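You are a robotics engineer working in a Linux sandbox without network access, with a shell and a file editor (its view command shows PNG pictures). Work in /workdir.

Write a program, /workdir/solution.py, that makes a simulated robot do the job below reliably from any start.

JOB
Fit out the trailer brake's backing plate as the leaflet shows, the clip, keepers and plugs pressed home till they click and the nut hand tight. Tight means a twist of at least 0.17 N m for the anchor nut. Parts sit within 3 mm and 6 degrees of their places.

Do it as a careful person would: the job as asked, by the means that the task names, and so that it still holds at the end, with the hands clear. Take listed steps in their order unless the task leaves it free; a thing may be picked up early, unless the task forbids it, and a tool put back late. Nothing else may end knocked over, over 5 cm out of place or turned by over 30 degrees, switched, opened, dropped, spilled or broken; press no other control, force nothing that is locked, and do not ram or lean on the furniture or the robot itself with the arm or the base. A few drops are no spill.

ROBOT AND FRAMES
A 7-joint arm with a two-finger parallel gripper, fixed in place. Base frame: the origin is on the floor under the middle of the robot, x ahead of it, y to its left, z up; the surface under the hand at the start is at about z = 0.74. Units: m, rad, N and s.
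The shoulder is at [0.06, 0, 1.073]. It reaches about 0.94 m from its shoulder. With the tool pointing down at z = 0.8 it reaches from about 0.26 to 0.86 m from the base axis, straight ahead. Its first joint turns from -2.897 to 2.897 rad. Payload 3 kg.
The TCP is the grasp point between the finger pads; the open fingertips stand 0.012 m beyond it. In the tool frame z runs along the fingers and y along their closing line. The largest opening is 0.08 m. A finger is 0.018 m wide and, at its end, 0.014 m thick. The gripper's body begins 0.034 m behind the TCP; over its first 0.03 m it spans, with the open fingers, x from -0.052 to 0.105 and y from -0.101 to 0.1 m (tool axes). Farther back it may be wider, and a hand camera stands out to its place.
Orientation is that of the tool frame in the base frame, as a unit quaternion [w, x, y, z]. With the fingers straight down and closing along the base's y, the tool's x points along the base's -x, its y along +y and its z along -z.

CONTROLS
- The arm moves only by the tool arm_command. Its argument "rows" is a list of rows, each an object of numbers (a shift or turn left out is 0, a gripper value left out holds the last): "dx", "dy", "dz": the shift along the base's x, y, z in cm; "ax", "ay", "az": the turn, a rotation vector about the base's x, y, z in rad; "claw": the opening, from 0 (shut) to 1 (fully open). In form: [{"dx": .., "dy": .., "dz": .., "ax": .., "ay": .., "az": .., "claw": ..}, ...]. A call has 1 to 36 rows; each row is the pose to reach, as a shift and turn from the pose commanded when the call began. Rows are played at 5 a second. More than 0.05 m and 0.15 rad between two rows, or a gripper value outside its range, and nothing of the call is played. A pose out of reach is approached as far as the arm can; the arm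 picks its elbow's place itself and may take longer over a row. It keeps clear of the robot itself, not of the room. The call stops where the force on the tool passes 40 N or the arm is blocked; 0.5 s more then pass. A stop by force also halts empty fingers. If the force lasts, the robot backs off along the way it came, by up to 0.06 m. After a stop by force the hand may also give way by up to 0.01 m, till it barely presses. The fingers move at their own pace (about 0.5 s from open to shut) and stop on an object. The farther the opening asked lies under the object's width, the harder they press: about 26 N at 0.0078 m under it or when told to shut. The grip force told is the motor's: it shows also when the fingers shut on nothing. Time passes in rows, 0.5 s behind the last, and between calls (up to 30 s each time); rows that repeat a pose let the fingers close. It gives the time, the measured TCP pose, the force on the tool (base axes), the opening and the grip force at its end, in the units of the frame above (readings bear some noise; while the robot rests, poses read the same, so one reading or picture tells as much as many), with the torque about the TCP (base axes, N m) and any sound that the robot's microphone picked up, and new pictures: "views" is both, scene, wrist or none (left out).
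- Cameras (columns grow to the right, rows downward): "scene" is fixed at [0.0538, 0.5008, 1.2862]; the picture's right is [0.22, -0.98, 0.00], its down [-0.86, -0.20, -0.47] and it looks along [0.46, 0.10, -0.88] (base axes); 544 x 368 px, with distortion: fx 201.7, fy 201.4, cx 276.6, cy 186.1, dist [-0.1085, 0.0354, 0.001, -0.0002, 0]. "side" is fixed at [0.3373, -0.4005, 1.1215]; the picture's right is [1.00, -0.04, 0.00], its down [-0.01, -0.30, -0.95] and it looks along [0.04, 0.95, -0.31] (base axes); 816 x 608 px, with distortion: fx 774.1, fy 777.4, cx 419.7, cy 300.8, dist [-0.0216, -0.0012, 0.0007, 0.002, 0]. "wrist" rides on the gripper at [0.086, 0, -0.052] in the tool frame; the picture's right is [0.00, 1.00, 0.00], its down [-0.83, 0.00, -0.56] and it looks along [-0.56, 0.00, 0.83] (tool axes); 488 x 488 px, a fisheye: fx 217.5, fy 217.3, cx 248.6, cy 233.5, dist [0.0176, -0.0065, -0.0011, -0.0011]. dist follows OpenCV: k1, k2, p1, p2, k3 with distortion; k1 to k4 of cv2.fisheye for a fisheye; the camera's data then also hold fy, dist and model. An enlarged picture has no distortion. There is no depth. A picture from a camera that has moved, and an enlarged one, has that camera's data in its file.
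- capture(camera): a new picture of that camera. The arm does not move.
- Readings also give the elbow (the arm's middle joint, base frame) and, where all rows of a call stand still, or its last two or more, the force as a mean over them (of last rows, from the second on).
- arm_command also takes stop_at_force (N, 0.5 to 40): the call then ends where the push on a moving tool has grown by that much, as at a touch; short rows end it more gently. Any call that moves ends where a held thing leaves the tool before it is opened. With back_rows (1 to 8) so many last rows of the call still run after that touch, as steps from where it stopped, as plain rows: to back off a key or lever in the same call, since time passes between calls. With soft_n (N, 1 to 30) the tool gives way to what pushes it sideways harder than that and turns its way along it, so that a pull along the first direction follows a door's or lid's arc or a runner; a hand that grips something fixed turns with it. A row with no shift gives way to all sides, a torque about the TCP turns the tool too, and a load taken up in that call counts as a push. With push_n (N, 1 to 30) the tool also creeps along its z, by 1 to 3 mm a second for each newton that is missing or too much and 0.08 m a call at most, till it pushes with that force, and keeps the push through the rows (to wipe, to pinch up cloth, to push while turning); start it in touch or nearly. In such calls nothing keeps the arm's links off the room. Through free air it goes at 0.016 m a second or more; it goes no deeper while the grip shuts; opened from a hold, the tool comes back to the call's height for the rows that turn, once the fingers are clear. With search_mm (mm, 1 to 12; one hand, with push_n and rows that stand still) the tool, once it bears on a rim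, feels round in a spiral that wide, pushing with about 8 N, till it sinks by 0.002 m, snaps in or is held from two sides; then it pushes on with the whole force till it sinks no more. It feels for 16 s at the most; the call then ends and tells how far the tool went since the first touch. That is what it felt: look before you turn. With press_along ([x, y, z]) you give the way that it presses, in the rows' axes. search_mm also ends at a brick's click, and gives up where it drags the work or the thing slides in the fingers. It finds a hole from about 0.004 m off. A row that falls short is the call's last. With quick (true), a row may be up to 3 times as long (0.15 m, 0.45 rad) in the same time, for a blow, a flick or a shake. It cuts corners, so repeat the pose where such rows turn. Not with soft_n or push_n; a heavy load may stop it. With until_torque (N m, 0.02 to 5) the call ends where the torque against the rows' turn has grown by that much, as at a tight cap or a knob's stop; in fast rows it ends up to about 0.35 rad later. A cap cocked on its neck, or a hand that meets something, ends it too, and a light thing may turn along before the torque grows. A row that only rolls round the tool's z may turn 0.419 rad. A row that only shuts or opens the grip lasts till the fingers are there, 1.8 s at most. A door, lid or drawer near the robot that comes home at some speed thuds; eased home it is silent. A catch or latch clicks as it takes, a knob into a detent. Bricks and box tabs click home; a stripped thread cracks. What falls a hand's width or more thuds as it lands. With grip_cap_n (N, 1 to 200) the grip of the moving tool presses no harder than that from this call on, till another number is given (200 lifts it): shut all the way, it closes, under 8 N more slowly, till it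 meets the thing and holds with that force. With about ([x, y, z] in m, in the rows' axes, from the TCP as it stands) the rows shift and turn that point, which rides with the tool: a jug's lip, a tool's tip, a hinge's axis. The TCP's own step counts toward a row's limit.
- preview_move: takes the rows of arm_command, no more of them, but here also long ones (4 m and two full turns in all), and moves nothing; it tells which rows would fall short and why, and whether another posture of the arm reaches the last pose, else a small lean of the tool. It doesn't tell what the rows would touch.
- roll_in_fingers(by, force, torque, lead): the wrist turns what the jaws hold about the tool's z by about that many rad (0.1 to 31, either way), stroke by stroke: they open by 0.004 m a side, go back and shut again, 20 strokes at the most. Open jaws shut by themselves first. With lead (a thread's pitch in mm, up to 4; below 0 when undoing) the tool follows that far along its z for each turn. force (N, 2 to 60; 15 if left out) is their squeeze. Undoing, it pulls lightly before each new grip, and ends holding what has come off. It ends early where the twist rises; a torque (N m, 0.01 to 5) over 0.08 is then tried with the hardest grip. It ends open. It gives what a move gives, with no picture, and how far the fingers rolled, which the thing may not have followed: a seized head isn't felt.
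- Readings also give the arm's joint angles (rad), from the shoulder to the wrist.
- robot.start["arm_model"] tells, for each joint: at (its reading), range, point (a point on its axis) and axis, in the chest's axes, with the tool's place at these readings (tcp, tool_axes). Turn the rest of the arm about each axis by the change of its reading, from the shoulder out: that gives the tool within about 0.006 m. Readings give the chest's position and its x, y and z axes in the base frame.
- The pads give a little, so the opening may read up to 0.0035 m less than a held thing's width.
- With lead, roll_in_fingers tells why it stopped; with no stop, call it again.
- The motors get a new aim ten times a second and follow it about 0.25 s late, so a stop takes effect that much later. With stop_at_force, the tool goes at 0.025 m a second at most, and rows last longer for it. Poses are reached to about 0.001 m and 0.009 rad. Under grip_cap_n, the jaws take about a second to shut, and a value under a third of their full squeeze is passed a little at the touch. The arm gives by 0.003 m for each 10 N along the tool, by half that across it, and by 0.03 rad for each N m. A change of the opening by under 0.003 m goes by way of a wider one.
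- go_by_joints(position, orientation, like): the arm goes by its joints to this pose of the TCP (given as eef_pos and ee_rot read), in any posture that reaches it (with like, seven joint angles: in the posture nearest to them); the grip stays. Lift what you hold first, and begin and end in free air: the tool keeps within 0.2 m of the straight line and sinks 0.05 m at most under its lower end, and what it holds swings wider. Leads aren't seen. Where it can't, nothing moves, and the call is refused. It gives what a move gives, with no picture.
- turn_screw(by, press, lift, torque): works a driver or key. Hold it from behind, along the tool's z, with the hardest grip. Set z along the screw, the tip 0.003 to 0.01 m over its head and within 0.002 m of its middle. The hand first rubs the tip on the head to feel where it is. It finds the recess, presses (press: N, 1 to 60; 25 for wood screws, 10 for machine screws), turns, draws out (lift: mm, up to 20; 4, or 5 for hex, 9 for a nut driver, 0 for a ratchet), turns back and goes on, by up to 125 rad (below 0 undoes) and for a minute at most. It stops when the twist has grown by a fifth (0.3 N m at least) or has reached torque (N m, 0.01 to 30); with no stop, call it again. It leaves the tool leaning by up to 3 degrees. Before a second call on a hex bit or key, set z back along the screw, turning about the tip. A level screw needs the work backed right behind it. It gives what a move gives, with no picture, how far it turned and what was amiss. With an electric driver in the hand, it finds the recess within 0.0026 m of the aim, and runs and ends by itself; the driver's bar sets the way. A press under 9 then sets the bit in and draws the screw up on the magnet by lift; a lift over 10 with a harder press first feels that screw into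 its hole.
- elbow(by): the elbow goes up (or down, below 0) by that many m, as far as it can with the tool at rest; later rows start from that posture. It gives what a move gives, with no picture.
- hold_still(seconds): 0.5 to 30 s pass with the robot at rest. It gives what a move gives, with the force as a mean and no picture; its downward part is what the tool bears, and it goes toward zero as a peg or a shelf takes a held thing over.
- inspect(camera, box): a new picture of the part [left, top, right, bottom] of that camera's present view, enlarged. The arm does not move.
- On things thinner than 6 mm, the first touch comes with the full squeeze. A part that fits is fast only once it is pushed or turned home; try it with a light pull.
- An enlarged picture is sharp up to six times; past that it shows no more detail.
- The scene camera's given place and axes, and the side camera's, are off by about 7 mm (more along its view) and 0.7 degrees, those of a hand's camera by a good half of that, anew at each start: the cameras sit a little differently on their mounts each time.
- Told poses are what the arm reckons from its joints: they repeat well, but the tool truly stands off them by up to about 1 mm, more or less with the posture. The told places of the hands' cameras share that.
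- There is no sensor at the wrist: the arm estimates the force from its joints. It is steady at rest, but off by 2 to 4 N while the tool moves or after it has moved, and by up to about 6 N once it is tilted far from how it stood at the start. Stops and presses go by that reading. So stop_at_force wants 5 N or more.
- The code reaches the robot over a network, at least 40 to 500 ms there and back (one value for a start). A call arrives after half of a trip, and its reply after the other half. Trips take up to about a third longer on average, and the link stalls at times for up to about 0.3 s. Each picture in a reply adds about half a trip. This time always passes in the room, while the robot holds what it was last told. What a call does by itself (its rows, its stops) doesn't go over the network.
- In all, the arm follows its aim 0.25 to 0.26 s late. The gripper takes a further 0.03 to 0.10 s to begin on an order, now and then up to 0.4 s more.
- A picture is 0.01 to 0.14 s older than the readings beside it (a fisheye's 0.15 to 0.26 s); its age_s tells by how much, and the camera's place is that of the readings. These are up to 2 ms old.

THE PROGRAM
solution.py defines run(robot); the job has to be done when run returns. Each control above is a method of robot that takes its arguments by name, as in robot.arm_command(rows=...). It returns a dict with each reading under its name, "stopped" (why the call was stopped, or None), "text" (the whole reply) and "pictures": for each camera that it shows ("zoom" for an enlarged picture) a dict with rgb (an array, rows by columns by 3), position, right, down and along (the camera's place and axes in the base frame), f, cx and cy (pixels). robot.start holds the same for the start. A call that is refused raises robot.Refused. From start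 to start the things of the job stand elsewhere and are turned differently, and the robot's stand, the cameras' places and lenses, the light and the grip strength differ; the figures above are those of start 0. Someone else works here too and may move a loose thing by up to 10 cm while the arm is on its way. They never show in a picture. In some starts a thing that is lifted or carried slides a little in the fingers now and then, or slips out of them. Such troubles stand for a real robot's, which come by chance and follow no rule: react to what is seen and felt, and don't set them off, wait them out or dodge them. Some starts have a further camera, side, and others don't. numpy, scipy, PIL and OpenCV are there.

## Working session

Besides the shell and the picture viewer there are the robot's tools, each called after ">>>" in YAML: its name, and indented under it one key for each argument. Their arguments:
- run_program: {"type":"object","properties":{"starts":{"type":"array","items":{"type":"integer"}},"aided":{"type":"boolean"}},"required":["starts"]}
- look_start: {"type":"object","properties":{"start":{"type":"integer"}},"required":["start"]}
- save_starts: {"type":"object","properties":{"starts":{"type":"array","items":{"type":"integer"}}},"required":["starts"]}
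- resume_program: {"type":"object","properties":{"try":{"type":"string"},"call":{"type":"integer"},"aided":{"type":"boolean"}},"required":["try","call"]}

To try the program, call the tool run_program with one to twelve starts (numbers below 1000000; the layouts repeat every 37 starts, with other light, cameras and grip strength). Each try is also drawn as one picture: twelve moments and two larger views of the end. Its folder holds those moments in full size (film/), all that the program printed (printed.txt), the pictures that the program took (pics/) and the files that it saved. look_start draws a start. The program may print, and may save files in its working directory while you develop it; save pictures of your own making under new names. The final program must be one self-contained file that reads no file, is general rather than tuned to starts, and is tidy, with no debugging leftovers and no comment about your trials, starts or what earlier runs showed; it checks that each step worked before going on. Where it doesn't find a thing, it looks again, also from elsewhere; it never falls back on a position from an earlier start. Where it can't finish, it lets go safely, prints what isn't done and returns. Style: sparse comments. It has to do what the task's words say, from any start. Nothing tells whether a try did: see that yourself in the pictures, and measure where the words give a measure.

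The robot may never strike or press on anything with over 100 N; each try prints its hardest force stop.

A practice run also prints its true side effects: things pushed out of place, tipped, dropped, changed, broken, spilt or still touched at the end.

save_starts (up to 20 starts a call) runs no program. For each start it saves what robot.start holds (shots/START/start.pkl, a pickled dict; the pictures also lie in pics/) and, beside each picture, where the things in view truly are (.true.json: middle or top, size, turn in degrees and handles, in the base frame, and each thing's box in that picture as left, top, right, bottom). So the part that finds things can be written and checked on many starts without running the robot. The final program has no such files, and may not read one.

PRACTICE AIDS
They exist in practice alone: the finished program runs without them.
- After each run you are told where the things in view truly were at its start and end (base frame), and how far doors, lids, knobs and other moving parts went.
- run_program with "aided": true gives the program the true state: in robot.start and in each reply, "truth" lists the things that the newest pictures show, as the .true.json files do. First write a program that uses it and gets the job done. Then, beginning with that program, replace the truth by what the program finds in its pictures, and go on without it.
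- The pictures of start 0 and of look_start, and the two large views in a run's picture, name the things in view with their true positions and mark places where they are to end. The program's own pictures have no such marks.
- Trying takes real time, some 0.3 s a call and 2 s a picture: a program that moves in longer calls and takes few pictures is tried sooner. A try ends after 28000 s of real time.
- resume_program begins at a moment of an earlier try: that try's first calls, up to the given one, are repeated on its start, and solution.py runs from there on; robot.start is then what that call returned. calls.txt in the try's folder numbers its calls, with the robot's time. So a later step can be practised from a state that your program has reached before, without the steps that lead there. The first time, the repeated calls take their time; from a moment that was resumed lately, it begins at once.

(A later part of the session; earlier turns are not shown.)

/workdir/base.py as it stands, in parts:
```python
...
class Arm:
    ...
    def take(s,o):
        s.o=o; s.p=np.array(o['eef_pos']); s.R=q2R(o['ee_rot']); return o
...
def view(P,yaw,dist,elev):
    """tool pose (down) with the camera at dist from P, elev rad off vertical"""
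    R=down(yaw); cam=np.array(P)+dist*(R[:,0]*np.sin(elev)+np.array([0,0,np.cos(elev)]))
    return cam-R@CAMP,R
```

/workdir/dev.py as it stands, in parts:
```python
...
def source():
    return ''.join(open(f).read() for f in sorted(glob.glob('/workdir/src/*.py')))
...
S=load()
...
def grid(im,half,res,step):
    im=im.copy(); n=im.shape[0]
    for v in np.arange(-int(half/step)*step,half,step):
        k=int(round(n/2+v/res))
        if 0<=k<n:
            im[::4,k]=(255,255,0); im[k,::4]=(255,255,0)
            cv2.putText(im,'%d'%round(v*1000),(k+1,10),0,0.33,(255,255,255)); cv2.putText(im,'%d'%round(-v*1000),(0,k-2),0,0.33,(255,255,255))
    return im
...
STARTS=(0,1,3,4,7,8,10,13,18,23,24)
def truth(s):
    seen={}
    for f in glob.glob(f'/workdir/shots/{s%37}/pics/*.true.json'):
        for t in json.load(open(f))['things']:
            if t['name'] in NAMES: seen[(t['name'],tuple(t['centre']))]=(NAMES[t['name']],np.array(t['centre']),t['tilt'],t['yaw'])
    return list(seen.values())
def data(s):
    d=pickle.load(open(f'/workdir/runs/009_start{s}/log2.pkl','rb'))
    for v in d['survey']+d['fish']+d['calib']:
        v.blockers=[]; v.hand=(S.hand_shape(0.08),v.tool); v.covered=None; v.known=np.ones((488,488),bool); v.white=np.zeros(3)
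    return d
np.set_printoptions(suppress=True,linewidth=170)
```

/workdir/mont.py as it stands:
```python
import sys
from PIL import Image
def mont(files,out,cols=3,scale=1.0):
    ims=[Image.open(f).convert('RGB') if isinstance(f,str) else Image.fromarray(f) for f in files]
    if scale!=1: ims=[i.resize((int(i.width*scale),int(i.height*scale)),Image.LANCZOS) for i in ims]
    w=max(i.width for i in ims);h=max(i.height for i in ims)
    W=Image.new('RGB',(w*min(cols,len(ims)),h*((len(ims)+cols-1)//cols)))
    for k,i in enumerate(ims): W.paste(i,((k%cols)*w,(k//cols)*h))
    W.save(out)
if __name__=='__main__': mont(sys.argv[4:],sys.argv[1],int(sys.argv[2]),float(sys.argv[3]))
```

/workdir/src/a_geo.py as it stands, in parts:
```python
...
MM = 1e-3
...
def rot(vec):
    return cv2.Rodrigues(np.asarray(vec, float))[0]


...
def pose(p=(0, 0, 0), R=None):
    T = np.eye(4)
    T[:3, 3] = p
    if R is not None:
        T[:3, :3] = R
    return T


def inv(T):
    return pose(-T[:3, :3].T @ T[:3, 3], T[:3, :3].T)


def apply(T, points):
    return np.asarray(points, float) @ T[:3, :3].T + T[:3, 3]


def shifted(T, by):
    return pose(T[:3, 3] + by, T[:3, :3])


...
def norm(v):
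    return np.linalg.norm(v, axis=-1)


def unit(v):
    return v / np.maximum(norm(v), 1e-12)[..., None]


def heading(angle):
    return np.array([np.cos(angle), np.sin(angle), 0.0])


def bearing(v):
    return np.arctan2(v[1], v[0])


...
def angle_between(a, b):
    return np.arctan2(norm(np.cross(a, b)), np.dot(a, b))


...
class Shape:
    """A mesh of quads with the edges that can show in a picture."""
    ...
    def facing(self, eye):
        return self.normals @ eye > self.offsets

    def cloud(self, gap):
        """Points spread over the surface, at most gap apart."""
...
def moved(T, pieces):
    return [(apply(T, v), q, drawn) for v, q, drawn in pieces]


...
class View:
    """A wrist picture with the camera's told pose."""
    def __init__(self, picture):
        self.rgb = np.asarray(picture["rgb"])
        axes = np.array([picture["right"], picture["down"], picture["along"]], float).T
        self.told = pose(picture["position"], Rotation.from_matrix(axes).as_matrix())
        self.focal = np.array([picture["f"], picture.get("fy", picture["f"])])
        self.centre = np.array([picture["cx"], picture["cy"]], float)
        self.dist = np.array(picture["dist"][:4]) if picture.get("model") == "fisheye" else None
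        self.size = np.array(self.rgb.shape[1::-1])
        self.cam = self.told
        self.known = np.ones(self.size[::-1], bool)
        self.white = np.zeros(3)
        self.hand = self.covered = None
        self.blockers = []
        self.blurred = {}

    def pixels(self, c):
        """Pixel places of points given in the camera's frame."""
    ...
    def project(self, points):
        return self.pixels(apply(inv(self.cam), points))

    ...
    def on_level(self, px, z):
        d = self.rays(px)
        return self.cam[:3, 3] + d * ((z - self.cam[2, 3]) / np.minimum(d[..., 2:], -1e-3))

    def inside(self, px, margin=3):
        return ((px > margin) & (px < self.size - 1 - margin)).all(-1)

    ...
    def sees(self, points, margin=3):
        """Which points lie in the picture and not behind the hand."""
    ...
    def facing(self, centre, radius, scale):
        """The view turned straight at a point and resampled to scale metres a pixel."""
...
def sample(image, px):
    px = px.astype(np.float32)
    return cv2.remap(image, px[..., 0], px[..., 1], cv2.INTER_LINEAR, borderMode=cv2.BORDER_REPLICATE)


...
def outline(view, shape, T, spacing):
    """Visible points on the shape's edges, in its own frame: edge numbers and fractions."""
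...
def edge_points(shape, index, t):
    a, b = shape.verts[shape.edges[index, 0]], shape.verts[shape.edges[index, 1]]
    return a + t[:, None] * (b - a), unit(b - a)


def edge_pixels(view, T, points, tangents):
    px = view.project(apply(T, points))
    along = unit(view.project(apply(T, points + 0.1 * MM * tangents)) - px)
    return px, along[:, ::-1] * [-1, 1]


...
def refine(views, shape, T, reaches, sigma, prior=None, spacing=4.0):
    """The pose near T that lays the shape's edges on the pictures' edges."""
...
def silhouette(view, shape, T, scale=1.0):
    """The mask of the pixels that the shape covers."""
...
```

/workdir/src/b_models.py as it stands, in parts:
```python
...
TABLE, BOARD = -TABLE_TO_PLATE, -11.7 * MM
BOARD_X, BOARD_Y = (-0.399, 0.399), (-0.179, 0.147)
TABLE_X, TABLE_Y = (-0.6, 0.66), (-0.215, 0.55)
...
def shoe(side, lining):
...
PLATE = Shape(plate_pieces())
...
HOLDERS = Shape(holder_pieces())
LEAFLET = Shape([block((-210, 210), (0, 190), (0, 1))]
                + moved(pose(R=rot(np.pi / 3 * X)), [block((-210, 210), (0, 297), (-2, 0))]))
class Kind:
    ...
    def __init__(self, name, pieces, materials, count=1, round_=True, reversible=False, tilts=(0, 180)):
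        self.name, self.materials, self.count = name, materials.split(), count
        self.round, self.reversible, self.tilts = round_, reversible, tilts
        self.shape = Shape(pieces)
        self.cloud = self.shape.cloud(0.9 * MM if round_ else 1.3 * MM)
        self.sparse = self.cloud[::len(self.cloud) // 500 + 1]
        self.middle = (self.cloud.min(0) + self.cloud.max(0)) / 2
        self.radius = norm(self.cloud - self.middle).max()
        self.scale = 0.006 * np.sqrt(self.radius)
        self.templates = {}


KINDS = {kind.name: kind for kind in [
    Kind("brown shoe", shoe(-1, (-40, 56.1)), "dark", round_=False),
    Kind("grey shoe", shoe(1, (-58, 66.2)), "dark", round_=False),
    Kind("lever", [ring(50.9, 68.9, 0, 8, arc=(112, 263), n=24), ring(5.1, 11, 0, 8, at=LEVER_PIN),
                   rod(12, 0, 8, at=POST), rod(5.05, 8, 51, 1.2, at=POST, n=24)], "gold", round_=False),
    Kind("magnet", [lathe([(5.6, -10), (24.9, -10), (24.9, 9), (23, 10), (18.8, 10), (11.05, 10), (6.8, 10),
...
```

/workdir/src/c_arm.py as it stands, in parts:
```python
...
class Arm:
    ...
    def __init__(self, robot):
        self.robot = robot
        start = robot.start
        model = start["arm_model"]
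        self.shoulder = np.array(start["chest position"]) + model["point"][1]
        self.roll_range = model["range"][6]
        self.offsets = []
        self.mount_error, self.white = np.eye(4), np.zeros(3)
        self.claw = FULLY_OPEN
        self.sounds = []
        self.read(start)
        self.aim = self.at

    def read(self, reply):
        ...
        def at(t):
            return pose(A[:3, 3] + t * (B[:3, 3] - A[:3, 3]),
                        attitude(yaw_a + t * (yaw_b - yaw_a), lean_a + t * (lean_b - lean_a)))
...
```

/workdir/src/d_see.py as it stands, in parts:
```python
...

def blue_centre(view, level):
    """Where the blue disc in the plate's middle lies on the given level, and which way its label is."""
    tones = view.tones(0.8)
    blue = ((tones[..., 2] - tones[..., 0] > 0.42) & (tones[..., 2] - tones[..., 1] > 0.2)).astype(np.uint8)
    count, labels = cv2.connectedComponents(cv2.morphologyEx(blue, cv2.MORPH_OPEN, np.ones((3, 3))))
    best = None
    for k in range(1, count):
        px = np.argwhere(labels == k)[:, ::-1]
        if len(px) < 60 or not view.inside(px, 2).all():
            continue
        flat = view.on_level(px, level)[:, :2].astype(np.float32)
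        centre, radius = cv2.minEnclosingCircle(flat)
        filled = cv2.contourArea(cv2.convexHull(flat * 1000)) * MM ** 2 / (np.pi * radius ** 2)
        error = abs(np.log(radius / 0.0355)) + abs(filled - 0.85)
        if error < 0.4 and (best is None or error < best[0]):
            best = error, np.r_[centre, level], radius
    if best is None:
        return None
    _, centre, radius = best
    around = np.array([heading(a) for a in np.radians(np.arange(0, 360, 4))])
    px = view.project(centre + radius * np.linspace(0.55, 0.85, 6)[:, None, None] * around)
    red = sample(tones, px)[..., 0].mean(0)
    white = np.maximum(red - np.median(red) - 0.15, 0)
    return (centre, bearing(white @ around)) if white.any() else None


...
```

```bash
cd /workdir && python3 - <<'E'
s=open('src/a_geo.py').read()
s=s.replace("self.white = np.zeros(3)","self.white = np.full(3, 128.0)")
open('src/a_geo.py','w').write(s)
s=open('src/c_arm.py').read()
s=s.replace("np.eye(4), np.zeros(3)","np.eye(4), np.full(3, 128.0)")
open('src/c_arm.py','w').write(s)

s=open('src/d_see.py').read()
a=s.index("def blue_centre"); b=s.index("    if best is None:\n        return None")
s=s[:a]+'''def blue_centre(view, level):
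    """Where the blue disc in the plate's middle lies on the given level, and which way its label is."""
    tones = view.tones(0.8)
    best = None
    for bluer in np.arange(0.25, 0.75, 0.07):
        blue = (tones[..., 2] - tones[..., 0] > bluer) & (tones[..., 2] - tones[..., 1] > 0.4 * bluer)
        count, labels = cv2.connectedComponents(cv2.morphologyEx(blue.astype(np.uint8), cv2.MORPH_OPEN, np.ones((3, 3))))
        for k in range(1, count):
            px = np.argwhere(labels == k)[:, ::-1]
            if not 60 < len(px) < 9000 or not view.inside(px, 2).all():
                continue
            flat = view.on_level(px, level)[:, :2].astype(np.float32)
            centre, radius = cv2.minEnclosingCircle(flat)
            filled = cv2.contourArea(cv2.convexHull(flat / MM)) * MM ** 2 / (np.pi * radius ** 2)
            error = abs(np.log(radius / 0.035)) + abs(filled - 0.85)
            if error < 0.35 and (best is None or error < best[0]):
                best = error, np.r_[centre, level], radius
'''+s[b:]
s+='''

def plate_grey(views, plate):
    """The colour of the plate's face in this light."""
    face = apply(plate, [r * heading(a) for r in (0.05, 0.08, 0.115) for a in np.arange(0, 2 * np.pi, 0.1)])
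    return np.median(np.vstack([sample(v.rgb, v.project(face[v.sees(face)])[None])[0] for v in views]), 0)


# ---------------------------------------------------------------- what stands on the table

CELL = 1 * MM
MAP_CORNER, MAP_SIZE = np.array([-0.68, -0.34]), (1400, 900)


def cells(points):
    index = ((points[..., :2] - MAP_CORNER) / CELL + 0.5).astype(np.int32)
    return np.clip(index[..., 0], 0, MAP_SIZE[0] - 1), np.clip(index[..., 1], 0, MAP_SIZE[1] - 1)


def disc(radius):
    n = int(round(radius / CELL))
    return (norm(np.mgrid[-n:n + 1, -n:n + 1].T) <= n + 0.3).astype(np.uint8)


class Part:
    def __init__(self, kind, T, quality=1.0):
        self.kind, self.T, self.quality = kind, T, quality
        self.fitted = False

    @property
    def centre(self):
        return apply(self.T, self.kind.middle)


class Bench:
    """The table as a map of heights in the plate's frame, with the parts that were seen on it."""

    def __init__(self, plate):
        self.plate, self.parts, self.leaflet = plate, [], None
        self.fixed = np.full(MAP_SIZE, TABLE, np.float32)
        (u0, u1), (v0, v1) = cells(np.array([BOARD_X, BOARD_Y]).T)
        self.fixed[u0:u1 + 1, v0:v1 + 1] = BOARD
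        for shape in (PLATE, HOLDERS):
            self.stamp(self.fixed, shape.cloud(0.8 * MM))
        self.fixed = cv2.morphologyEx(self.fixed, cv2.MORPH_CLOSE, np.ones((2, 2)))
        self.floor = cv2.erode(self.fixed, disc(2 * MM))

    @staticmethod
    def stamp(heights, points):
        np.maximum.at(heights, cells(points), points[:, 2].astype(np.float32))

    def local(self, points):
        return apply(inv(self.plate), points)

    def add_leaflet(self, T):
        self.leaflet = T
        self.stamp(self.fixed, self.local(apply(T, LEAFLET.cloud(1.3 * MM))))

    def heights(self, without=None):
        heights = self.fixed.copy()
        for part in self.parts:
            if part is not without:
                self.stamp(heights, self.local(apply(part.T, part.kind.cloud)))
        return heights

    def gap(self, kind, T):
        """How far a part at T hangs above what it would rest on."""
        points = self.local(apply(T, kind.sparse))
        return (points[:, 2] - self.floor[cells(points)]).min()

    def settle(self, kind, T, eye):
        """T moved along the line of sight until the part rests."""
        ray = apply(T, kind.middle) - eye
        for _ in range(2):
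            T = shifted(T, -ray * self.gap(kind, T) / ray[2])
        return T

    def blockers(self, centre, without=None):
        return [(p.kind.shape, p.T) for p in self.parts
                if p is not without and norm(p.centre - centre) < p.kind.radius + 0.07]


# ---------------------------------------------------------------- telling the parts in a picture

# Log red over green, log blue over green (both against the plate's grey), and their spread.
PAINTS = {"wood": (0.18, -0.345, 0.05), "mat": (-0.21, -0.175, 0.04), "neutral": (0.0, -0.03, 0.04),
          "green": (-0.55, -0.475, 0.1), "gold": (0.2, -0.8, 0.08), "red": (1.03, -0.145, 0.15),
          "copper": (0.51, -0.265, 0.06), "blue": (-0.35, 0.4, 0.1)}


def materials(rgb, white):
    """For each material, how likely each pixel shows it."""
    tones = np.log(rgb.astype(np.float32) / white.astype(np.float32) + 0.05)
    red, blue, light = tones[..., 0] - tones[..., 1], tones[..., 2] - tones[..., 1], tones.mean(-1)
    like = {}
    for name, (r, b, spread) in PAINTS.items():
        warm, tint = (red - r - blue + b) / (spread + 0.05), (red - r + blue - b) / spread
        like[name] = 1 / (1 + (warm ** 2 + tint ** 2) / 8) ** 3
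    total = sum(like.values())
    like = {name: value / total for name, value in like.items()}
    like["steel"] = like["neutral"] * np.clip((light + 1.1) / 0.5, 0, 1)
    like["dark"] = like["neutral"] * np.clip((-0.4 - light) / 0.35, 0, 1)
    return like


def probes(view, kind, T):
    """Pixel places on the part's edges (with their direction), on its body and just outside it."""
    px, normal = edge_pixels(view, T, *edge_points(kind.shape, *outline(view, kind.shape, T, 2.5)))
    mask = silhouette(view, kind.shape, T).astype(np.uint8)
    inner = cv2.erode(mask, np.ones((3, 3)))
    outer = cv2.dilate(mask, np.ones((9, 9))) - cv2.dilate(mask, np.ones((5, 5)))
    inner, outer = (np.argwhere(m)[::int(m.sum()) // 53 + 1, ::-1].astype(float) for m in (inner, outer))
    return px, np.arctan2(normal[:, 1], normal[:, 0]), inner, outer


def round_probes(view, kind, T):
    """The same for a round part in the middle of a facing view, from a store of upright drawings."""
    C = inv(view.cam) @ T
    slant = int(round(np.degrees(np.arccos(np.clip(-C[2, 2], -1, 1))) / 4))
    distance = 1.3 ** round(np.log(C[2, 3]) / np.log(1.3))
    if (slant, distance) not in kind.templates:
        half = int(kind.radius / kind.scale * 1.15) + 8
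        blank = View(dict(rgb=np.zeros((2 * half + 1, 2 * half + 1, 3), np.uint8), position=(0, 0, 0), right=X, down=Y,
                          along=Z, f=distance / kind.scale, cx=half, cy=half))
        px, angle, inner, outer = probes(blank, kind, pose(distance * Z, rot(np.radians(180 - 4 * slant) * Y)))
        kind.templates[slant, distance] = px - half, angle, inner - half, outer - half
    px, angle, inner, outer = kind.templates[slant, distance]
    turn = bearing(C[:3, 2])
    R = rot(turn * Z)[:2, :2].T * view.focal[0] * kind.scale / C[2, 3]
    middle = view.pixels(C[:3, 3])
    return px @ R + middle, angle + turn, inner @ R + middle, outer @ R + middle


class Judge:
    """Scores poses of one kind of part by the edges and colours of a facing view."""

    def __init__(self, view, kind, centre, reach):
        self.kind, self.reach = kind, int(reach / kind.scale)
        self.view = view = view.facing(centre, 1.2 * kind.radius + reach + 9 * kind.scale, kind.scale)
        tones = view.tones(0.6)
        slope = [cv2.Sobel(tones, -1, *d, ksize=3) / 8 for d in ((1, 0), (0, 1))]
        grey = [s.mean(-1) for s in slope]
        hue = [s - g[..., None] for s, g in zip(slope, grey)]
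        xx, xy, yy = (grey[i] * grey[j] + 3 * (hue[i] * hue[j]).sum(-1) for i, j in ((0, 0), (0, 1), (1, 1)))
        power = xx + yy + 1e-9
        ridge = power / (power + 0.03 ** 2) * np.sqrt(power / cv2.dilate(power, np.ones((5, 5))))
        channels = [ridge * ((np.cos(a) ** 2 * xx + np.sin(2 * a) * xy + np.sin(a) ** 2 * yy) / power) ** 3
                    for a in np.arange(8) * np.pi / 8]
        like = materials(view.rgb, view.white)
        own = np.minimum(sum(like[name] for name in kind.materials), 1)
        self.seen = view.known.copy()
        for shape, T in [view.hand] * bool(view.hand):
            self.seen &= ~silhouette(view, shape, T)
        beside = own.copy()
        for shape, T in view.blockers:
            taken = silhouette(view, shape, T)
            own[taken], beside[taken] = 0.3, 0.2
        self.channels = np.array([np.where(self.seen, c, unseen) for c, unseen in
                                  zip(channels + [own, beside], [0.3] * 8 + [0.5, 0.2])], np.float32)

    def scan(self, marks, reach):
        """The best score of the probes within so many pixels, and the shift that gives it."""
        px, angle, inner, outer = marks
        if min(len(px), len(inner), len(outer)) < 5:
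            return 0.0, np.zeros(2)
        n = self.view.size[0]
        spots = np.clip(np.round(np.vstack([px, inner, outer])).astype(int), reach, n - 1 - reach)
        channel = np.r_[np.round(angle * 8 / np.pi).astype(int) % 8, [8] * len(inner), [9] * len(outer)]
        weight = np.r_[[0.6 / len(px)] * len(px), [0.4 / len(inner)] * len(inner), [-0.3 / len(outer)] * len(outer)]
        shifts = np.mgrid[-reach:reach + 1, -reach:reach + 1].reshape(2, -1).T
        score = weight.astype(np.float32) @ self.channels.take(
            ((channel * n + spots[:, 1]) * n + spots[:, 0])[:, None] + (shifts[:, 1] * n + shifts[:, 0]))
        return float(score.max()), shifts[score.argmax()]

    def rate(self, T):
        return self.scan(probes(self.view, self.kind, T), 0)[0]


def attitudes(kind):
    """The ways that a part may lie, each with a small cost for being unusual."""
    if not kind.round:
        return [(rot(a * Z), 0.0) for a in np.radians(np.arange(0, 360, 4))]
    step = np.radians(90 / np.ceil(kind.radius / (4.5 * kind.scale) * np.pi / 2))
    found = []
    for tilt in np.arange(0, np.pi + 1e-6, step):
        if kind.tilts[0] - 1 < np.degrees(tilt) < kind.tilts[1] + 1:
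            span = np.pi if kind.reversible and np.sin(tilt) > 0.999 else 2 * np.pi
            turns = np.linspace(0, span, int(span * np.sin(tilt) / step) + 1, endpoint=False)
            found += [(rot(a * Z) @ rot(tilt * Y), 0.03 * (abs(np.sin(2 * tilt)) > 0.01)) for a in turns]
    return found


def polish(views, kind, T, loose, turn, scale):
    """Refines a pose on facing views; loose (sideways, upright) and turn say how far it may stray."""
    close = [view.facing(apply(T, kind.middle), 1.15 * kind.radius + 9 * scale, scale) for view in views]
    sigma = [loose[0], loose[0], loose[1], turn, turn, max(turn, 0.1)]
    reaches = [r for r in (14, 9, 6) if r * scale < 4.5 * kind.scale] + [4, 2.5, 2]
    centred = pose(-kind.middle)
    return refine(close, kind.centred, T @ inv(centred), reaches, sigma) @ centred


def recognise(bench, views, kind, near, reach, fine=False):
    """The likeliest pose of such a part within reach of a point, and its score."""
    judges = [Judge(view, kind, near, reach) for view in views]
    first = judges[0]
    eye = first.view.cam[:3, 3]
    guesses = []
    for R, cost in attitudes(kind):
        T = pose(near - R @ kind.middle, R)
        score, shift = first.scan((round_probes if kind.round else probes)(first.view, kind, T), first.reach)
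        guesses.append((score - cost, shifted(T, first.view.cam[:3, :2] @ shift * kind.scale)))
    guesses.sort(key=lambda guess: -guess[0])
    results, tried = [], []
    for score, T in guesses:
        mark = T[:3, 2 if kind.round else 0]
        if len(tried) == (5 if fine else 3) or score < guesses[0][0] - 0.15:
            break
        if any((abs(mark @ m) if kind.reversible else mark @ m) > 0.92 for m in tried):
            continue
        tried.append(mark)
        T = bench.settle(kind, T, eye)
        for spin in (0, 0.35, 0.7) if kind.name == "nut" else (0,):
            fit = polish(views, kind, T @ pose(R=rot(spin * Z)), (0.005, 0.0015), 0.15 if kind.round else 0.04,
                         kind.scale * (0.4 if fine else 0.7))
            odd = 0.02 * min(1, abs(np.sin(2 * angle_between(fit[:3, 2], Z))) / 0.3)
            results.append((np.mean([judge.rate(fit) for judge in judges]) - odd, fit))
    return max(results, key=lambda result: result[0])
'''
open('src/d_see.py','w').write(s)
s=open('src/b_models.py').read()
s=s.replace("        self.radius = norm(self.cloud - self.middle).max()\n","        self.centred = Shape(moved(pose(-self.middle), pieces))\n        self.radius = norm(self.cloud - self.middle).max()\n")
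open('src/b_models.py','w').write(s)
s=open('dev.py').read()
s=s.replace("v.white=np.zeros(3)\n    return d","v.white=np.zeros(3)\n    w=S.plate_grey(d['calib'],d['P'])\n    for v in d['survey']+d['fish']+d['calib']: v.white=w\n    return d")
open('dev.py','w').write(s)
E
cat > t6.py <<'E'
from dev import *
from sol import *
import time
d=data(13); ims=[]
for v in (d['survey'][i] for i in (2,4,6,7)):
    m=materials(cv2.GaussianBlur(v.rgb,(0,0),0.7),v.white)
    col={'wood':(90,70,40),'mat':(0,60,50),'steel':(200,200,255),'dark':(120,0,160),'green':(0,255,0),'gold':(255,220,0),'red':(255,0,0),'copper':(255,120,120),'blue':(0,0,255)}
    ims.append(np.clip(sum(m[k][...,None]*np.array(c) for k,c in col.items()),0,255).astype(np.uint8))
mont(ims,'tmp/a.png',4,1)
for s in (13,0):
  d=data(s); t=time.time(); bench=Bench(d['P']); print('bench',time.time()-t)
  for n,c,tilt,yaw in truth(s):
    k=KINDS[n]; t=time.time(); vs=d['survey'] if k.round else d['fish']
    v=max(vs,key=lambda v:v.sees(c+k.radius*np.array([X,Y,-X,-Y,0*X])).sum()+unit(v.cam[:3,3]-c)[2])
    q,T=recognise(bench,[v],k,c+np.array([.003,-.002,0]),0.008 if k.round else 0.025)
    print(n,round(q,2),np.round((apply(T,k.middle)-c)*1e3,1),round(np.degrees(angle_between(T[:3,2],Z))),tilt,round(np.degrees(bearing(T[:3,0])))-yaw if not k.round else '',round(time.time()-t,2),len(attitudes(k)))
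E
time python3 t6.py
```

```text
bench 0.37328219413757324
lever 0.8 [ 2.8 -1.3  0.2] 1 0 0.0 0.22 90
green spring 0.86 [ 0.7 -0.5 -0.3] 2 0  0.09 130
magnet 0.76 [ 1.2 -0.9 -0.3] 1 0  0.24 523
brown shoe 0.66 [ 1.7 -0.5 -0.3] 1 0 0.0 0.27 90
grey shoe 0.62 [ 1.7 -2.4  2.6] 3 5 0.0 0.33 90
adjuster 0.64 [ 1.3 -1.  -0.7] 91 0  0.08 207
seat 0.77 [ 1.6 -1.6 -0.4] 3 0  0.09 130
red spring 0.92 [ 1.3 -1.8 -0.3] 1 0  0.09 130
seat 0.79 [ 2.  -1.7 -0.4] 3 0  0.07 130
red spring 0.87 [ 1.4 -1.  -0.6] 3 0  0.05 130
washer 0.87 [ 1.8 -0.3 -0.6] 1 0  0.06 91
clip 0.77 [1.1 0.2 1.4] 13 0  0.13 259
keeper 0.82 [ 1.7 -0.7  2.3] 13 0  0.15 259
plug 0.69 [ 2.  -1.1  0.1] 6 0  0.15 259
keeper 0.79 [ 2.6 -1.1  2.3] 14 0  0.1 259
plug 0.68 [ 0.5 -0.7  1.3] 24 0  0.11 259
bench 0.3953213691711426
lever 0.8 [-0.2 -0.1  0.1] 0 0 0.0 0.22 90
green spring 0.8 [-1.2  0.3 -0.2] 0 0  0.07 130
magnet 0.78 [-1.6  0.3 -0.3] 1 0  0.18 523
brown shoe 0.67 [-1.4  0.4 -0.4] 2 0 0.0 0.3 90
grey shoe 0.73 [ 0.9  0.5 -0.4] 0 0 0.0 0.27 90
adjuster 0.64 [ 0.1  1.3 -0.8] 89 0  0.08 207
seat 0.75 [-1.   1.  -0.6] 1 0  0.07 130
red spring 0.84 [-1.1  0.5 -0.5] 1 0  0.06 130
seat 0.8 [-1.7  1.  -0.5] 1 0  0.07 130
red spring 0.84 [-1.2  1.2 -0.6] 0 0  0.05 130
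washer 0.84 [-1.1  0.6 -0.9] 1 0  0.05 91
clip 0.62 [-1.3 -0.4 -0.4] 2 180  0.1 259
keeper 0.83 [-0.   1.   0.1] 3 0  0.1 259
plug 0.67 [-0.8  1.1 -0.4] 89 90  0.11 259
keeper 0.88 [-2.   0.8 -1. ] 2 0  0.15 259
plug 0.66 [-1.   0.7 -0.5] 90 90  0.12 259
real	0m6.431s
user	0m6.366s
sys	0m0.147s
```

View /workdir/tmp/a.png

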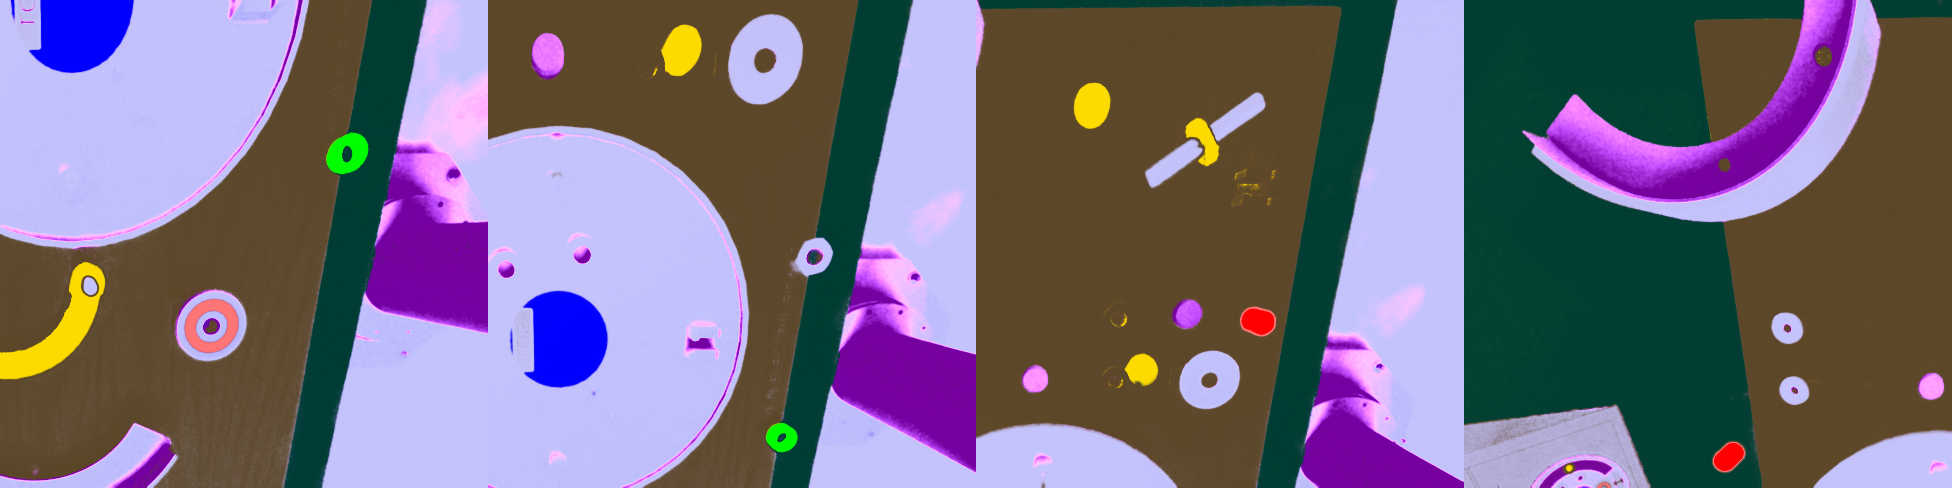

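```bash
cd /workdir && rm -f tmp/*.png && python3 - <<'E'
s=open('src/d_see.py').read()
s=s.replace('''    def __init__(self, view, kind, centre, reach):
''','''    def __init__(self, bench, view, kind, centre, reach):
''')
s=s.replace('''        beside = own.copy()
        for shape, T in view.blockers:
''','''        beside = own.copy()
        if "steel" in kind.materials:
            grey = ~bench.plain(view, np.mgrid[:len(own), :len(own)].T)
            own[grey], beside[grey] = 0.6 * own[grey], 0.2
        for shape, T in view.blockers:
''')
s=s.replace('''    def blockers(self, centre, without=None):''','''    def uneven(self, centre, radius):
        """Whether there is anything near the point for a part to lean on."""
        u, v = cells(self.local(centre))
        n = int(radius / CELL) + 3
        return (np.ptp(self.fixed[max(u - n, 0):u + n, max(v - n, 0):v + n]) > 2 * MM
                or any(norm(p.centre - centre) < p.kind.radius + radius for p in self.parts))

    def on_table(self, view, px):
        u, v, _ = np.moveaxis(self.local(view.on_level(px, self.plate[2, 3] + TABLE)), -1, 0)
        return (TABLE_X[0] < u) & (u < TABLE_X[1]) & (TABLE_Y[0] < v) & (v < TABLE_Y[1])

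    def plain(self, view, px):
        """Which pixels have the board or the mat behind them, not the plate or the floor."""
        off_centre = norm(self.local(view.on_level(px, self.plate[2, 3] + 2 * MM)))
        return self.on_table(view, px) & (off_centre > 0.138)

    def blockers(self, centre, without=None):''')
a=s.index("def attitudes(kind)")
s=s[:a]+'''def attitudes(kind):
    """The ways that a part may lie, and whether each is a leaning one."""
    if not kind.round:
        return [(rot(a * Z), False) for a in np.radians(np.arange(0, 360, 4))]
    step = np.radians(90 / np.ceil(kind.radius / (4.5 * kind.scale) * np.pi / 2))
    found = []
    for tilt in np.arange(0, np.pi + 1e-6, step):
        if kind.tilts[0] - 1 < np.degrees(tilt) < kind.tilts[1] + 1:
            span = np.pi if kind.reversible and np.sin(tilt) > 0.999 else 2 * np.pi
            turns = np.linspace(0, span, int(span * np.sin(tilt) / step) + 1, endpoint=False)
            found += [(rot(a * Z) @ rot(tilt * Y), abs(np.sin(2 * tilt)) > 0.01) for a in turns]
    return found


def polish(views, kind, T, sigma, scale):
    """Refines a pose on facing views; sigma says how far it may stray."""
    close = [view.facing(apply(T, kind.middle), 1.15 * kind.radius + 12 * scale, scale) for view in views]
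    reaches = [r for r in (14, 9, 6) if r * scale < 4.5 * kind.scale] + [4, 2.5, 2]
    centred = pose(-kind.middle)
    return refine(close, kind.centred, T @ inv(centred), reaches, sigma) @ centred


def greyness(views, points):
    """How far the pictures show these points as neither coloured nor wooden."""
    seen = [materials(sample(v.rgb, v.project(points[v.sees(points)])[None]), v.white)["neutral"][0]
            for v in views if v.sees(points).any()]
    return np.concatenate(seen + [[0.5]]).mean()


def recognise(bench, views, kind, near, reach, fine=False):
    """The likeliest pose of such a part within reach of a point."""
    judges = [Judge(bench, view, kind, near, reach) for view in views]
    first = judges[0]
    guesses = []
    for R, leaning in attitudes(kind):
        T = pose(near - R @ kind.middle, R)
        score, shift = first.scan((round_probes if kind.round else probes)(first.view, kind, T), first.reach)
        guesses.append((score - 0.03 * leaning, leaning, shifted(T, first.view.cam[:3, :2] @ shift * kind.scale)))
    guesses.sort(key=lambda guess: -guess[0])
    results, tried = [], {False: [], True: []}
    for score, leaning, T in guesses:
        if score < guesses[0][0] - 0.12 or (results and score < 0.35):
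            break
        mark = T[:3, 2 if kind.round else 0]
        if len(tried[leaning]) == 2 + fine or any(
                (abs(mark @ m) if kind.reversible else mark @ m) > 0.92 for m in tried[leaning]):
            continue
        tried[leaning].append(mark)
        T = bench.settle(kind, T, first.view.cam[:3, 3])
        uneven = bench.uneven(apply(T, kind.middle), kind.radius)
        tilt = 0.15 if leaning or kind.name == "adjuster" else 0.002 if kind.round else 0.04
        for spin in (0, 0.35, 0.7) if kind.name == "nut" else (0,):
            fit = polish(views, kind, T @ pose(R=rot(spin * Z)), [0.005, 0.005, 0.002 if uneven else 0.001, tilt, tilt, 0.15],
                         kind.scale * (0.4 if fine else 0.7))
            quality = np.mean([judge.rate(fit) for judge in judges])
            if leaning and kind.name != "adjuster":
                quality -= 0.02 if uneven else 0.08
            if "shoe" in kind.name:
                grey = greyness(views, apply(fit, kind.lining))
                quality += 0.2 * (grey - 0.5) * (1 if kind.name == "grey shoe" else -1)
            results.append(Part(kind, fit, quality))
    return max(results, key=lambda part: part.quality)


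# ---------------------------------------------------------------- taking stock

class Mosaic:
    """The pictures laid side by side on one level of the plate's frame."""
    STEP = 2 * MM

    def __init__(self, bench, views, level):
        self.bench, self.views = bench, views
        self.grid = np.dstack([*np.meshgrid(np.arange(*TABLE_X, self.STEP), np.arange(TABLE_Y[0] - 0.01, 0.42, self.STEP)),
                               ]).astype(np.float32)
        self.points = apply(bench.plate, np.dstack([self.grid, np.full(self.grid.shape[:2], level)]))
        rgb = np.full(self.points.shape, 128, np.uint8)
        best = np.zeros(self.grid.shape[:2])
        self.source, self.plain = np.full(best.shape, -1), np.zeros(best.shape, bool)
        self.px = np.zeros(self.grid.shape, int)
        for k, view in enumerate(views):
            px = view.project(self.points)
            worth = unit(view.cam[:3, 3] - self.points)[..., 2] * view.sees(self.points) * (1 if view.dist is None else 0.6)
            take = worth > np.maximum(best, 0.3)
            rgb[take] = sample(cv2.GaussianBlur(view.rgb, (0, 0), 1.0), px)[take]
            best[take], self.source[take], self.px[take] = worth[take], k, px[take]
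            self.plain[take] = bench.plain(view, px[take])
        self.like = materials(rgb, views[0].white)
        self.open = self.source >= 0

    def explain(self, shape, T):
        """Strikes out what the shape covers."""
        for k, view in enumerate(self.views):
            mine = self.source == k
            if mine.any():
                mask = cv2.dilate(silhouette(view, shape, T).astype(np.uint8), np.ones((5, 5)))
                self.open[mine] &= mask[self.px[mine][:, 1], self.px[mine][:, 0]] == 0

    def stencil(self, points, yaw, half):
        mask = np.zeros((2 * half + 1, 2 * half + 1), np.float32)
        spots = np.round(points[:, :2] @ rot(yaw * Z)[:2, :2].T / self.STEP).astype(int) + half
        mask[spots[:, 1], spots[:, 0]] = 1
        return mask

    def seeds(self, kind, area, count):
        """Places with enough of the part's colours."""
        own = (np.minimum(sum(self.like[name] for name in kind.materials), 1) * self.open * area).astype(np.float32)
        if kind.round:
            fit = cv2.GaussianBlur(own, (0, 0), 0.45 * kind.radius / self.STEP)
        else:
            stencils = (self.stencil(kind.cloud - kind.middle, yaw, int(kind.radius / self.STEP) + 2)
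                        for yaw in np.arange(0, 2 * np.pi, 0.2))
            fit = 0
            for stencil in stencils:
                fit = np.maximum(fit, cv2.filter2D(own, -1, stencil / stencil.sum(), borderType=cv2.BORDER_CONSTANT) - 0.2)
        found = []
        while len(found) < count and fit.max() > 0.2:
            at = np.unravel_index(fit.argmax(), fit.shape)
            found.append(self.points[at])
            fit[norm(self.grid - self.grid[at]) < 1.3 * kind.radius] = 0
        return found


def find_leaflet(bench, views):
    """The leaflet's pose, from where its lower edge meets the mat."""
    mosaic = Mosaic(bench, views, TABLE)
    behind = mosaic.grid[..., 1] > BOARD_Y[1] + 0.005
    paper = ((1 - 2 * mosaic.like["mat"]) * (mosaic.open & behind)).astype(np.float32)
    u, v = np.mgrid[-0.24:0.24:MM, -0.02:0.04:MM].reshape(2, -1)
    within = (abs(u) < 0.21) & (v > 0)
    best = 0.25, None
    for yaw in np.arange(-0.8, 0.8, 0.03):
        inner, outer = (mosaic.stencil(np.c_[u, v][m], yaw, 124) for m in (within, ~within))
        fit = cv2.filter2D(paper, -1, 0.5 * (inner / inner.sum() - outer / outer.sum()), borderType=cv2.BORDER_CONSTANT)
        at = np.unravel_index(fit.argmax(), fit.shape)
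        if fit[at] > best[0]:
            best = fit[at], pose(mosaic.points[at], bench.plate[:3, :3] @ rot(yaw * Z))
    return best[1]


def best_views(views, kind, centre):
    """The pictures that show most of a part's surroundings, the sharper and steeper ones first."""
    around = centre + kind.radius * np.array([0 * Z] + [heading(a) for a in np.arange(8) * np.pi / 4])
    ranked = sorted(((v.sees(around, 6).mean(), unit(v.cam[:3, 3] - centre)[2] - 0.3 * (v.dist is not None), k)
                     for k, v in enumerate(views)), reverse=True)
    return [views[k] for n, (share, worth, k) in enumerate(ranked) if n == 0 or (
        share > (0.9 if kind.round else 0.3) and worth > 0.6 and views[k].dist is None)][:2 if kind.round else 3]


RIVALS = [("brown shoe", "grey shoe"), ("lever",), ("magnet",), ("washer",), ("adjuster",), ("keeper",),
          ("red spring",), ("green spring",), ("plug", "seat", "clip", "nut")]
CONVINCING = 0.5


def take_stock(bench, views):
    """Finds all loose parts anew."""
    bench.parts = [part for part in bench.parts if part.fitted]
    mosaic = Mosaic(bench, views, BOARD + 9 * MM)
    for shape, T in [(p.kind.shape, p.T) for p in bench.parts] + [(LEAFLET, bench.leaflet)] * (bench.leaflet is not None):
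        mosaic.explain(shape, T)

    def missing(kind):
        return kind.count - sum(part.kind is kind for part in bench.parts)

    for area in (mosaic.plain, norm(mosaic.grid) < 0.145):
        for names in RIVALS:
            kinds = [KINDS[name] for name in names if missing(KINDS[name])]
            candidates = []
            for kind in kinds:
                for seed in mosaic.seeds(kind, area, sum(map(missing, kinds)) + 2):
                    chosen = best_views(views, kind, seed)
                    for view in chosen:
                        view.blockers = bench.blockers(seed) if kind.round else []
                    candidates.append(recognise(bench, chosen, kind, seed, 0.35 * kind.radius + 0.004))
            for part in sorted(candidates, key=lambda part: -part.quality):
                clash = any(norm(part.centre - p.centre) < 0.6 * part.kind.radius
                            for p in bench.parts if p.kind.name in names)
                if part.quality > CONVINCING and missing(part.kind) and not clash:
                    bench.parts.append(part)
                    mosaic.explain(part.kind.shape, part.T)
'''
open('src/d_see.py','w').write(s)
s=open('src/b_models.py').read()
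s=s.replace('shoe(-1, (-40, 56.1)), "dark"','shoe(-1, (-40, 56.1)), "dark steel"').replace('shoe(1, (-58, 66.2)), "dark"','shoe(1, (-58, 66.2)), "dark steel"')
s=s.replace("        self.templates = {}\n","        self.templates = {}\n        self.lining = self.cloud[(abs(norm(self.cloud[:, :2]) - 0.123) < MM) & (self.cloud[:, 2] > 0.038)][::5]\n")
open('src/b_models.py','w').write(s)
E
cat > t7.py <<'E'
from dev import *
from sol import *
import time
for s in map(int,sys.argv[1:]) if len(sys.argv)>1 else STARTS:
    d=data(s); t=time.time(); bench=Bench(d['P']); views=d['survey']+d['fish']
    L=find_leaflet(bench,views); bench.add_leaflet(L); t1=time.time()-t
    take_stock(bench,views)
    l=inv(d['P'])@L
    print('==',s,len(bench.parts),'leaflet',np.round(l[:2,3],3),round(np.degrees(bearing(l[:3,0]))),round(t1,1),round(time.time()-t,1),'minq',[(p.kind.name,round(p.quality,2)) for p in sorted(bench.parts,key=lambda p:p.quality)[:3]])
    tr=truth(s); left=list(bench.parts)
    for n,c,tilt,yaw in tr:
        m=[p for p in left if p.kind.name==n and norm(p.centre-c)<0.012]
        if not m: print('   MISSING',n,np.round(bench.local(c),3),tilt); continue
        p=m[0]; left.remove(p); a=np.degrees(angle_between(p.T[:3,2],Z))
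        if n=='adjuster': a=abs(90-a)
        if p.kind.reversible: a=min(a,180-a); tilt=min(tilt,180-tilt)
        if abs(a-tilt)>8 or norm(p.centre-c)>0.0035: print('   off',n,round(p.quality,2),np.round((p.centre-c)*1e3,1),round(a),tilt)
    print('   extra',[(p.kind.name,round(p.quality,2),np.round(bench.local(p.centre),3).tolist(),round(np.degrees(angle_between(p.T[:3,2],Z)))) for p in left])
E
time python3 t7.py
```

```text
== 0 11 leaflet [-0.064  0.253] -15 1.6 13.1 minq [('lever', np.float64(0.63)), ('plug', np.float64(0.66)), ('plug', np.float64(0.67))]
   MISSING adjuster [ 0.387 -0.122  0.003] 0
   MISSING seat [ 0.17  0.11 -0.  ] 0
   MISSING seat [ 0.217  0.111 -0.   ] 0
   MISSING washer [ 0.172 -0.124 -0.001] 0
   MISSING clip [-0.147 -0.206 -0.013] 180
   extra []
== 1 12 leaflet [0.094 0.215] 1 1.4 10.9 minq [('plug', np.float64(0.67)), ('plug', np.float64(0.68)), ('magnet', np.float64(0.74))]
   MISSING adjuster [ 0.376 -0.168  0.002] 11
   MISSING seat [ 0.166  0.11  -0.001] 0
   MISSING seat [ 0.213  0.11  -0.001] 0
   MISSING clip [ 0.089 -0.162 -0.005] 0
   off keeper 0.8 [ 0.5 -0.9  0.4] 0 180
   extra []
== 3 12 leaflet [0.034 0.241] -1 1.4 11.9 minq [('plug', np.float64(0.5)), ('plug', np.float64(0.51)), ('lever', np.float64(0.74))]
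   MISSING adjuster [ 0.338 -0.161  0.002] 0
   MISSING seat [ 0.167  0.11  -0.001] 0
   MISSING seat [ 0.214  0.11  -0.001] 0
   MISSING clip [-0.267 -0.2   -0.014] 0
   MISSING plug [ 0.091  0.171 -0.012] 0
   off keeper 0.86 [ 0.1 -0.3  1.7] 14 0
   MISSING plug [ 0.05  -0.214 -0.012] 180
   extra [('plug', np.float64(0.51), [0.06, -0.015, 0.017], 180), ('plug', np.float64(0.5), [0.052, 0.034, 0.018], 171)]
== 4 14 leaflet [0.08  0.231] -3 1.4 10.7 minq [('nut', np.float64(0.62)), ('clip', np.float64(0.7)), ('plug', np.float64(0.71))]
   MISSING adjuster [ 0.386 -0.166 -0.   ] 0
   MISSING seat [ 0.216  0.111 -0.003] 0
   MISSING plug [ 0.226 -0.204 -0.012] 90
   extra [('nut', np.float64(0.62), [0.4, -0.146, 0.001], 90)]
== 7 9 leaflet [-0.076  0.181] 2 1.4 13.8 minq [('plug', np.float64(0.61)), ('lever', np.float64(0.76)), ('brown shoe', np.float64(0.78))]
   MISSING magnet [-0.295 -0.19  -0.004] 16
   MISSING adjuster [ 0.3   -0.14   0.007] 6
   MISSING seat [ 0.168  0.11  -0.   ] 0
   MISSING seat [0.215 0.11  0.   ] 0
   MISSING washer [ 0.17  -0.125 -0.001] 0
   MISSING clip [-0.333 -0.112 -0.004] 0
   off keeper 0.82 [-0.1 -1.1  1.7] 13 0
   MISSING plug [ 0.182 -0.214 -0.011] 180
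   extra []
== 8 10 leaflet [-0.076  0.243] 6 1.4 12.2 minq [('lever', np.float64(0.62)), ('plug', np.float64(0.67)), ('plug', np.float64(0.67))]
   off lever 0.62 [4.1 1.3 0.2] 0 0
   MISSING magnet [-0.218 -0.157 -0.001] 0
   MISSING adjuster [ 0.3   -0.14   0.007] 6
   MISSING seat [ 0.167  0.11  -0.   ] 0
   MISSING seat [ 0.214  0.111 -0.   ] 0
   MISSING washer [ 0.17  -0.125 -0.001] 0
   MISSING clip [ 0.001 -0.189 -0.009] 37
   off keeper 0.82 [ 2.5 -0.7  3.7] 26 0
   extra []
== 10 11 leaflet [-0.04   0.235] -10 1.4 10.9 minq [('magnet', np.float64(0.72)), ('plug', np.float64(0.73)), ('plug', np.float64(0.74))]
   MISSING adjuster [ 0.229 -0.197 -0.007] 0
   MISSING seat [ 0.168  0.11  -0.001] 0
   MISSING seat [ 0.216  0.109 -0.001] 0
   MISSING washer [ 0.171 -0.126 -0.002] 0
   MISSING clip [-0.28  -0.178 -0.005] 0
   extra []
== 13 10 leaflet [-0.056  0.235] 7 1.5 13.7 minq [('plug', np.float64(0.66)), ('plug', np.float64(0.71)), ('lever', np.float64(0.76))]
   MISSING magnet [-0.19  -0.098 -0.001] 0
   MISSING adjuster [ 0.324 -0.099  0.003] 0
   MISSING seat [ 0.166  0.11  -0.   ] 0
   MISSING seat [ 0.213  0.11  -0.   ] 0
   MISSING washer [ 0.169 -0.125 -0.001] 0
   MISSING clip [-0.38   0.076 -0.005] 0
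   extra []
== 18 13 leaflet [0.03  0.225] -15 1.5 11.3 minq [('clip', np.float64(0.53)), ('lever', np.float64(0.61)), ('plug', np.float64(0.66))]
   off lever 0.61 [2.6 2.4 0.6] 0 0
   MISSING adjuster [ 0.361 -0.156  0.002] 0
   MISSING seat [ 0.167  0.11  -0.001] 0
   MISSING seat [ 0.215  0.11  -0.001] 0
   MISSING clip [-0.097 -0.207 -0.014] 0
   off keeper 0.78 [0.9 0.1 2.6] 12 0
   extra [('clip', np.float64(0.53), [-0.16, 0.392, -0.011], 101)]
== 23 10 leaflet [-0.06   0.219] 2 1.7 13.9 minq [('plug', np.float64(0.63)), ('plug', np.float64(0.69)), ('lever', np.float64(0.75))]
   MISSING magnet [-0.242 -0.152 -0.002] 0
   MISSING adjuster [ 0.45   0.069 -0.007] 162
   MISSING seat [ 0.168  0.11  -0.001] 0
   MISSING seat [ 0.215  0.11  -0.001] 0
   MISSING washer [ 0.17  -0.125 -0.002] 0
   MISSING clip [-0.049 -0.162 -0.005] 0
   off keeper 0.76 [1.6 0.6 2.6] 14 0
   extra []
== 24 8 leaflet [-0.056  0.213] -5 1.3 13.9 minq [('lever', np.float64(0.72)), ('keeper', np.float64(0.73)), ('green spring', np.float64(0.81))]
   MISSING magnet [-0.414  0.117 -0.005] 14
   MISSING adjuster [ 0.388 -0.147  0.002] 25
   MISSING seat [ 0.168  0.111 -0.001] 0
   MISSING seat [ 0.215  0.111 -0.001] 0
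   MISSING washer [ 0.17  -0.124 -0.002] 0
   MISSING clip [-0.176 -0.188 -0.01 ] 36
   off keeper 0.73 [0.2 0.2 2.9] 14 0
   MISSING plug [-0.118 -0.178 -0.003] 0
   off keeper 0.84 [-2.3 -1.3  3.7] 27 0
   MISSING plug [ 0.014 -0.202 -0.012] 0
   extra []
real	2m17.150s
user	2m41.507s
sys	0m0.685s
```

```bash
cd /workdir && rm -f tmp/*.png
cat > t8.py <<'E'
from dev import *
from sol import *
ims=[]
for s in (13,24):
    d=data(s); bench=Bench(d['P']); views=d['survey']+d['fish']
    bench.add_leaflet(find_leaflet(bench,views))
    m=Mosaic(bench,views,BOARD+9*MM); m.explain(LEAFLET,bench.leaflet)
    im=np.dstack([m.like['steel']*m.open*m.plain,m.like['steel'],m.plain*0.4])
    ims.append((im[::-1]*255).astype(np.uint8))
    print([np.round(bench.local(x),3) for x in m.seeds(KINDS['washer'],m.plain,5)])
Image.fromarray(np.hstack(ims)).save('tmp/a.png')
E
python3 t8.py
```

```text
[array([-0.05 ,  0.419, -0.003]), array([-0.296,  0.347, -0.003]), array([-0.192,  0.409, -0.003]), array([-0.106,  0.419, -0.003]), array([-0.234,  0.419, -0.003])]
[array([-0.162,  0.419, -0.003]), array([-0.276,  0.357, -0.003]), array([-0.146,  0.395, -0.003]), array([-0.088,  0.405, -0.003]), array([-0.13 ,  0.419, -0.003])]
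```

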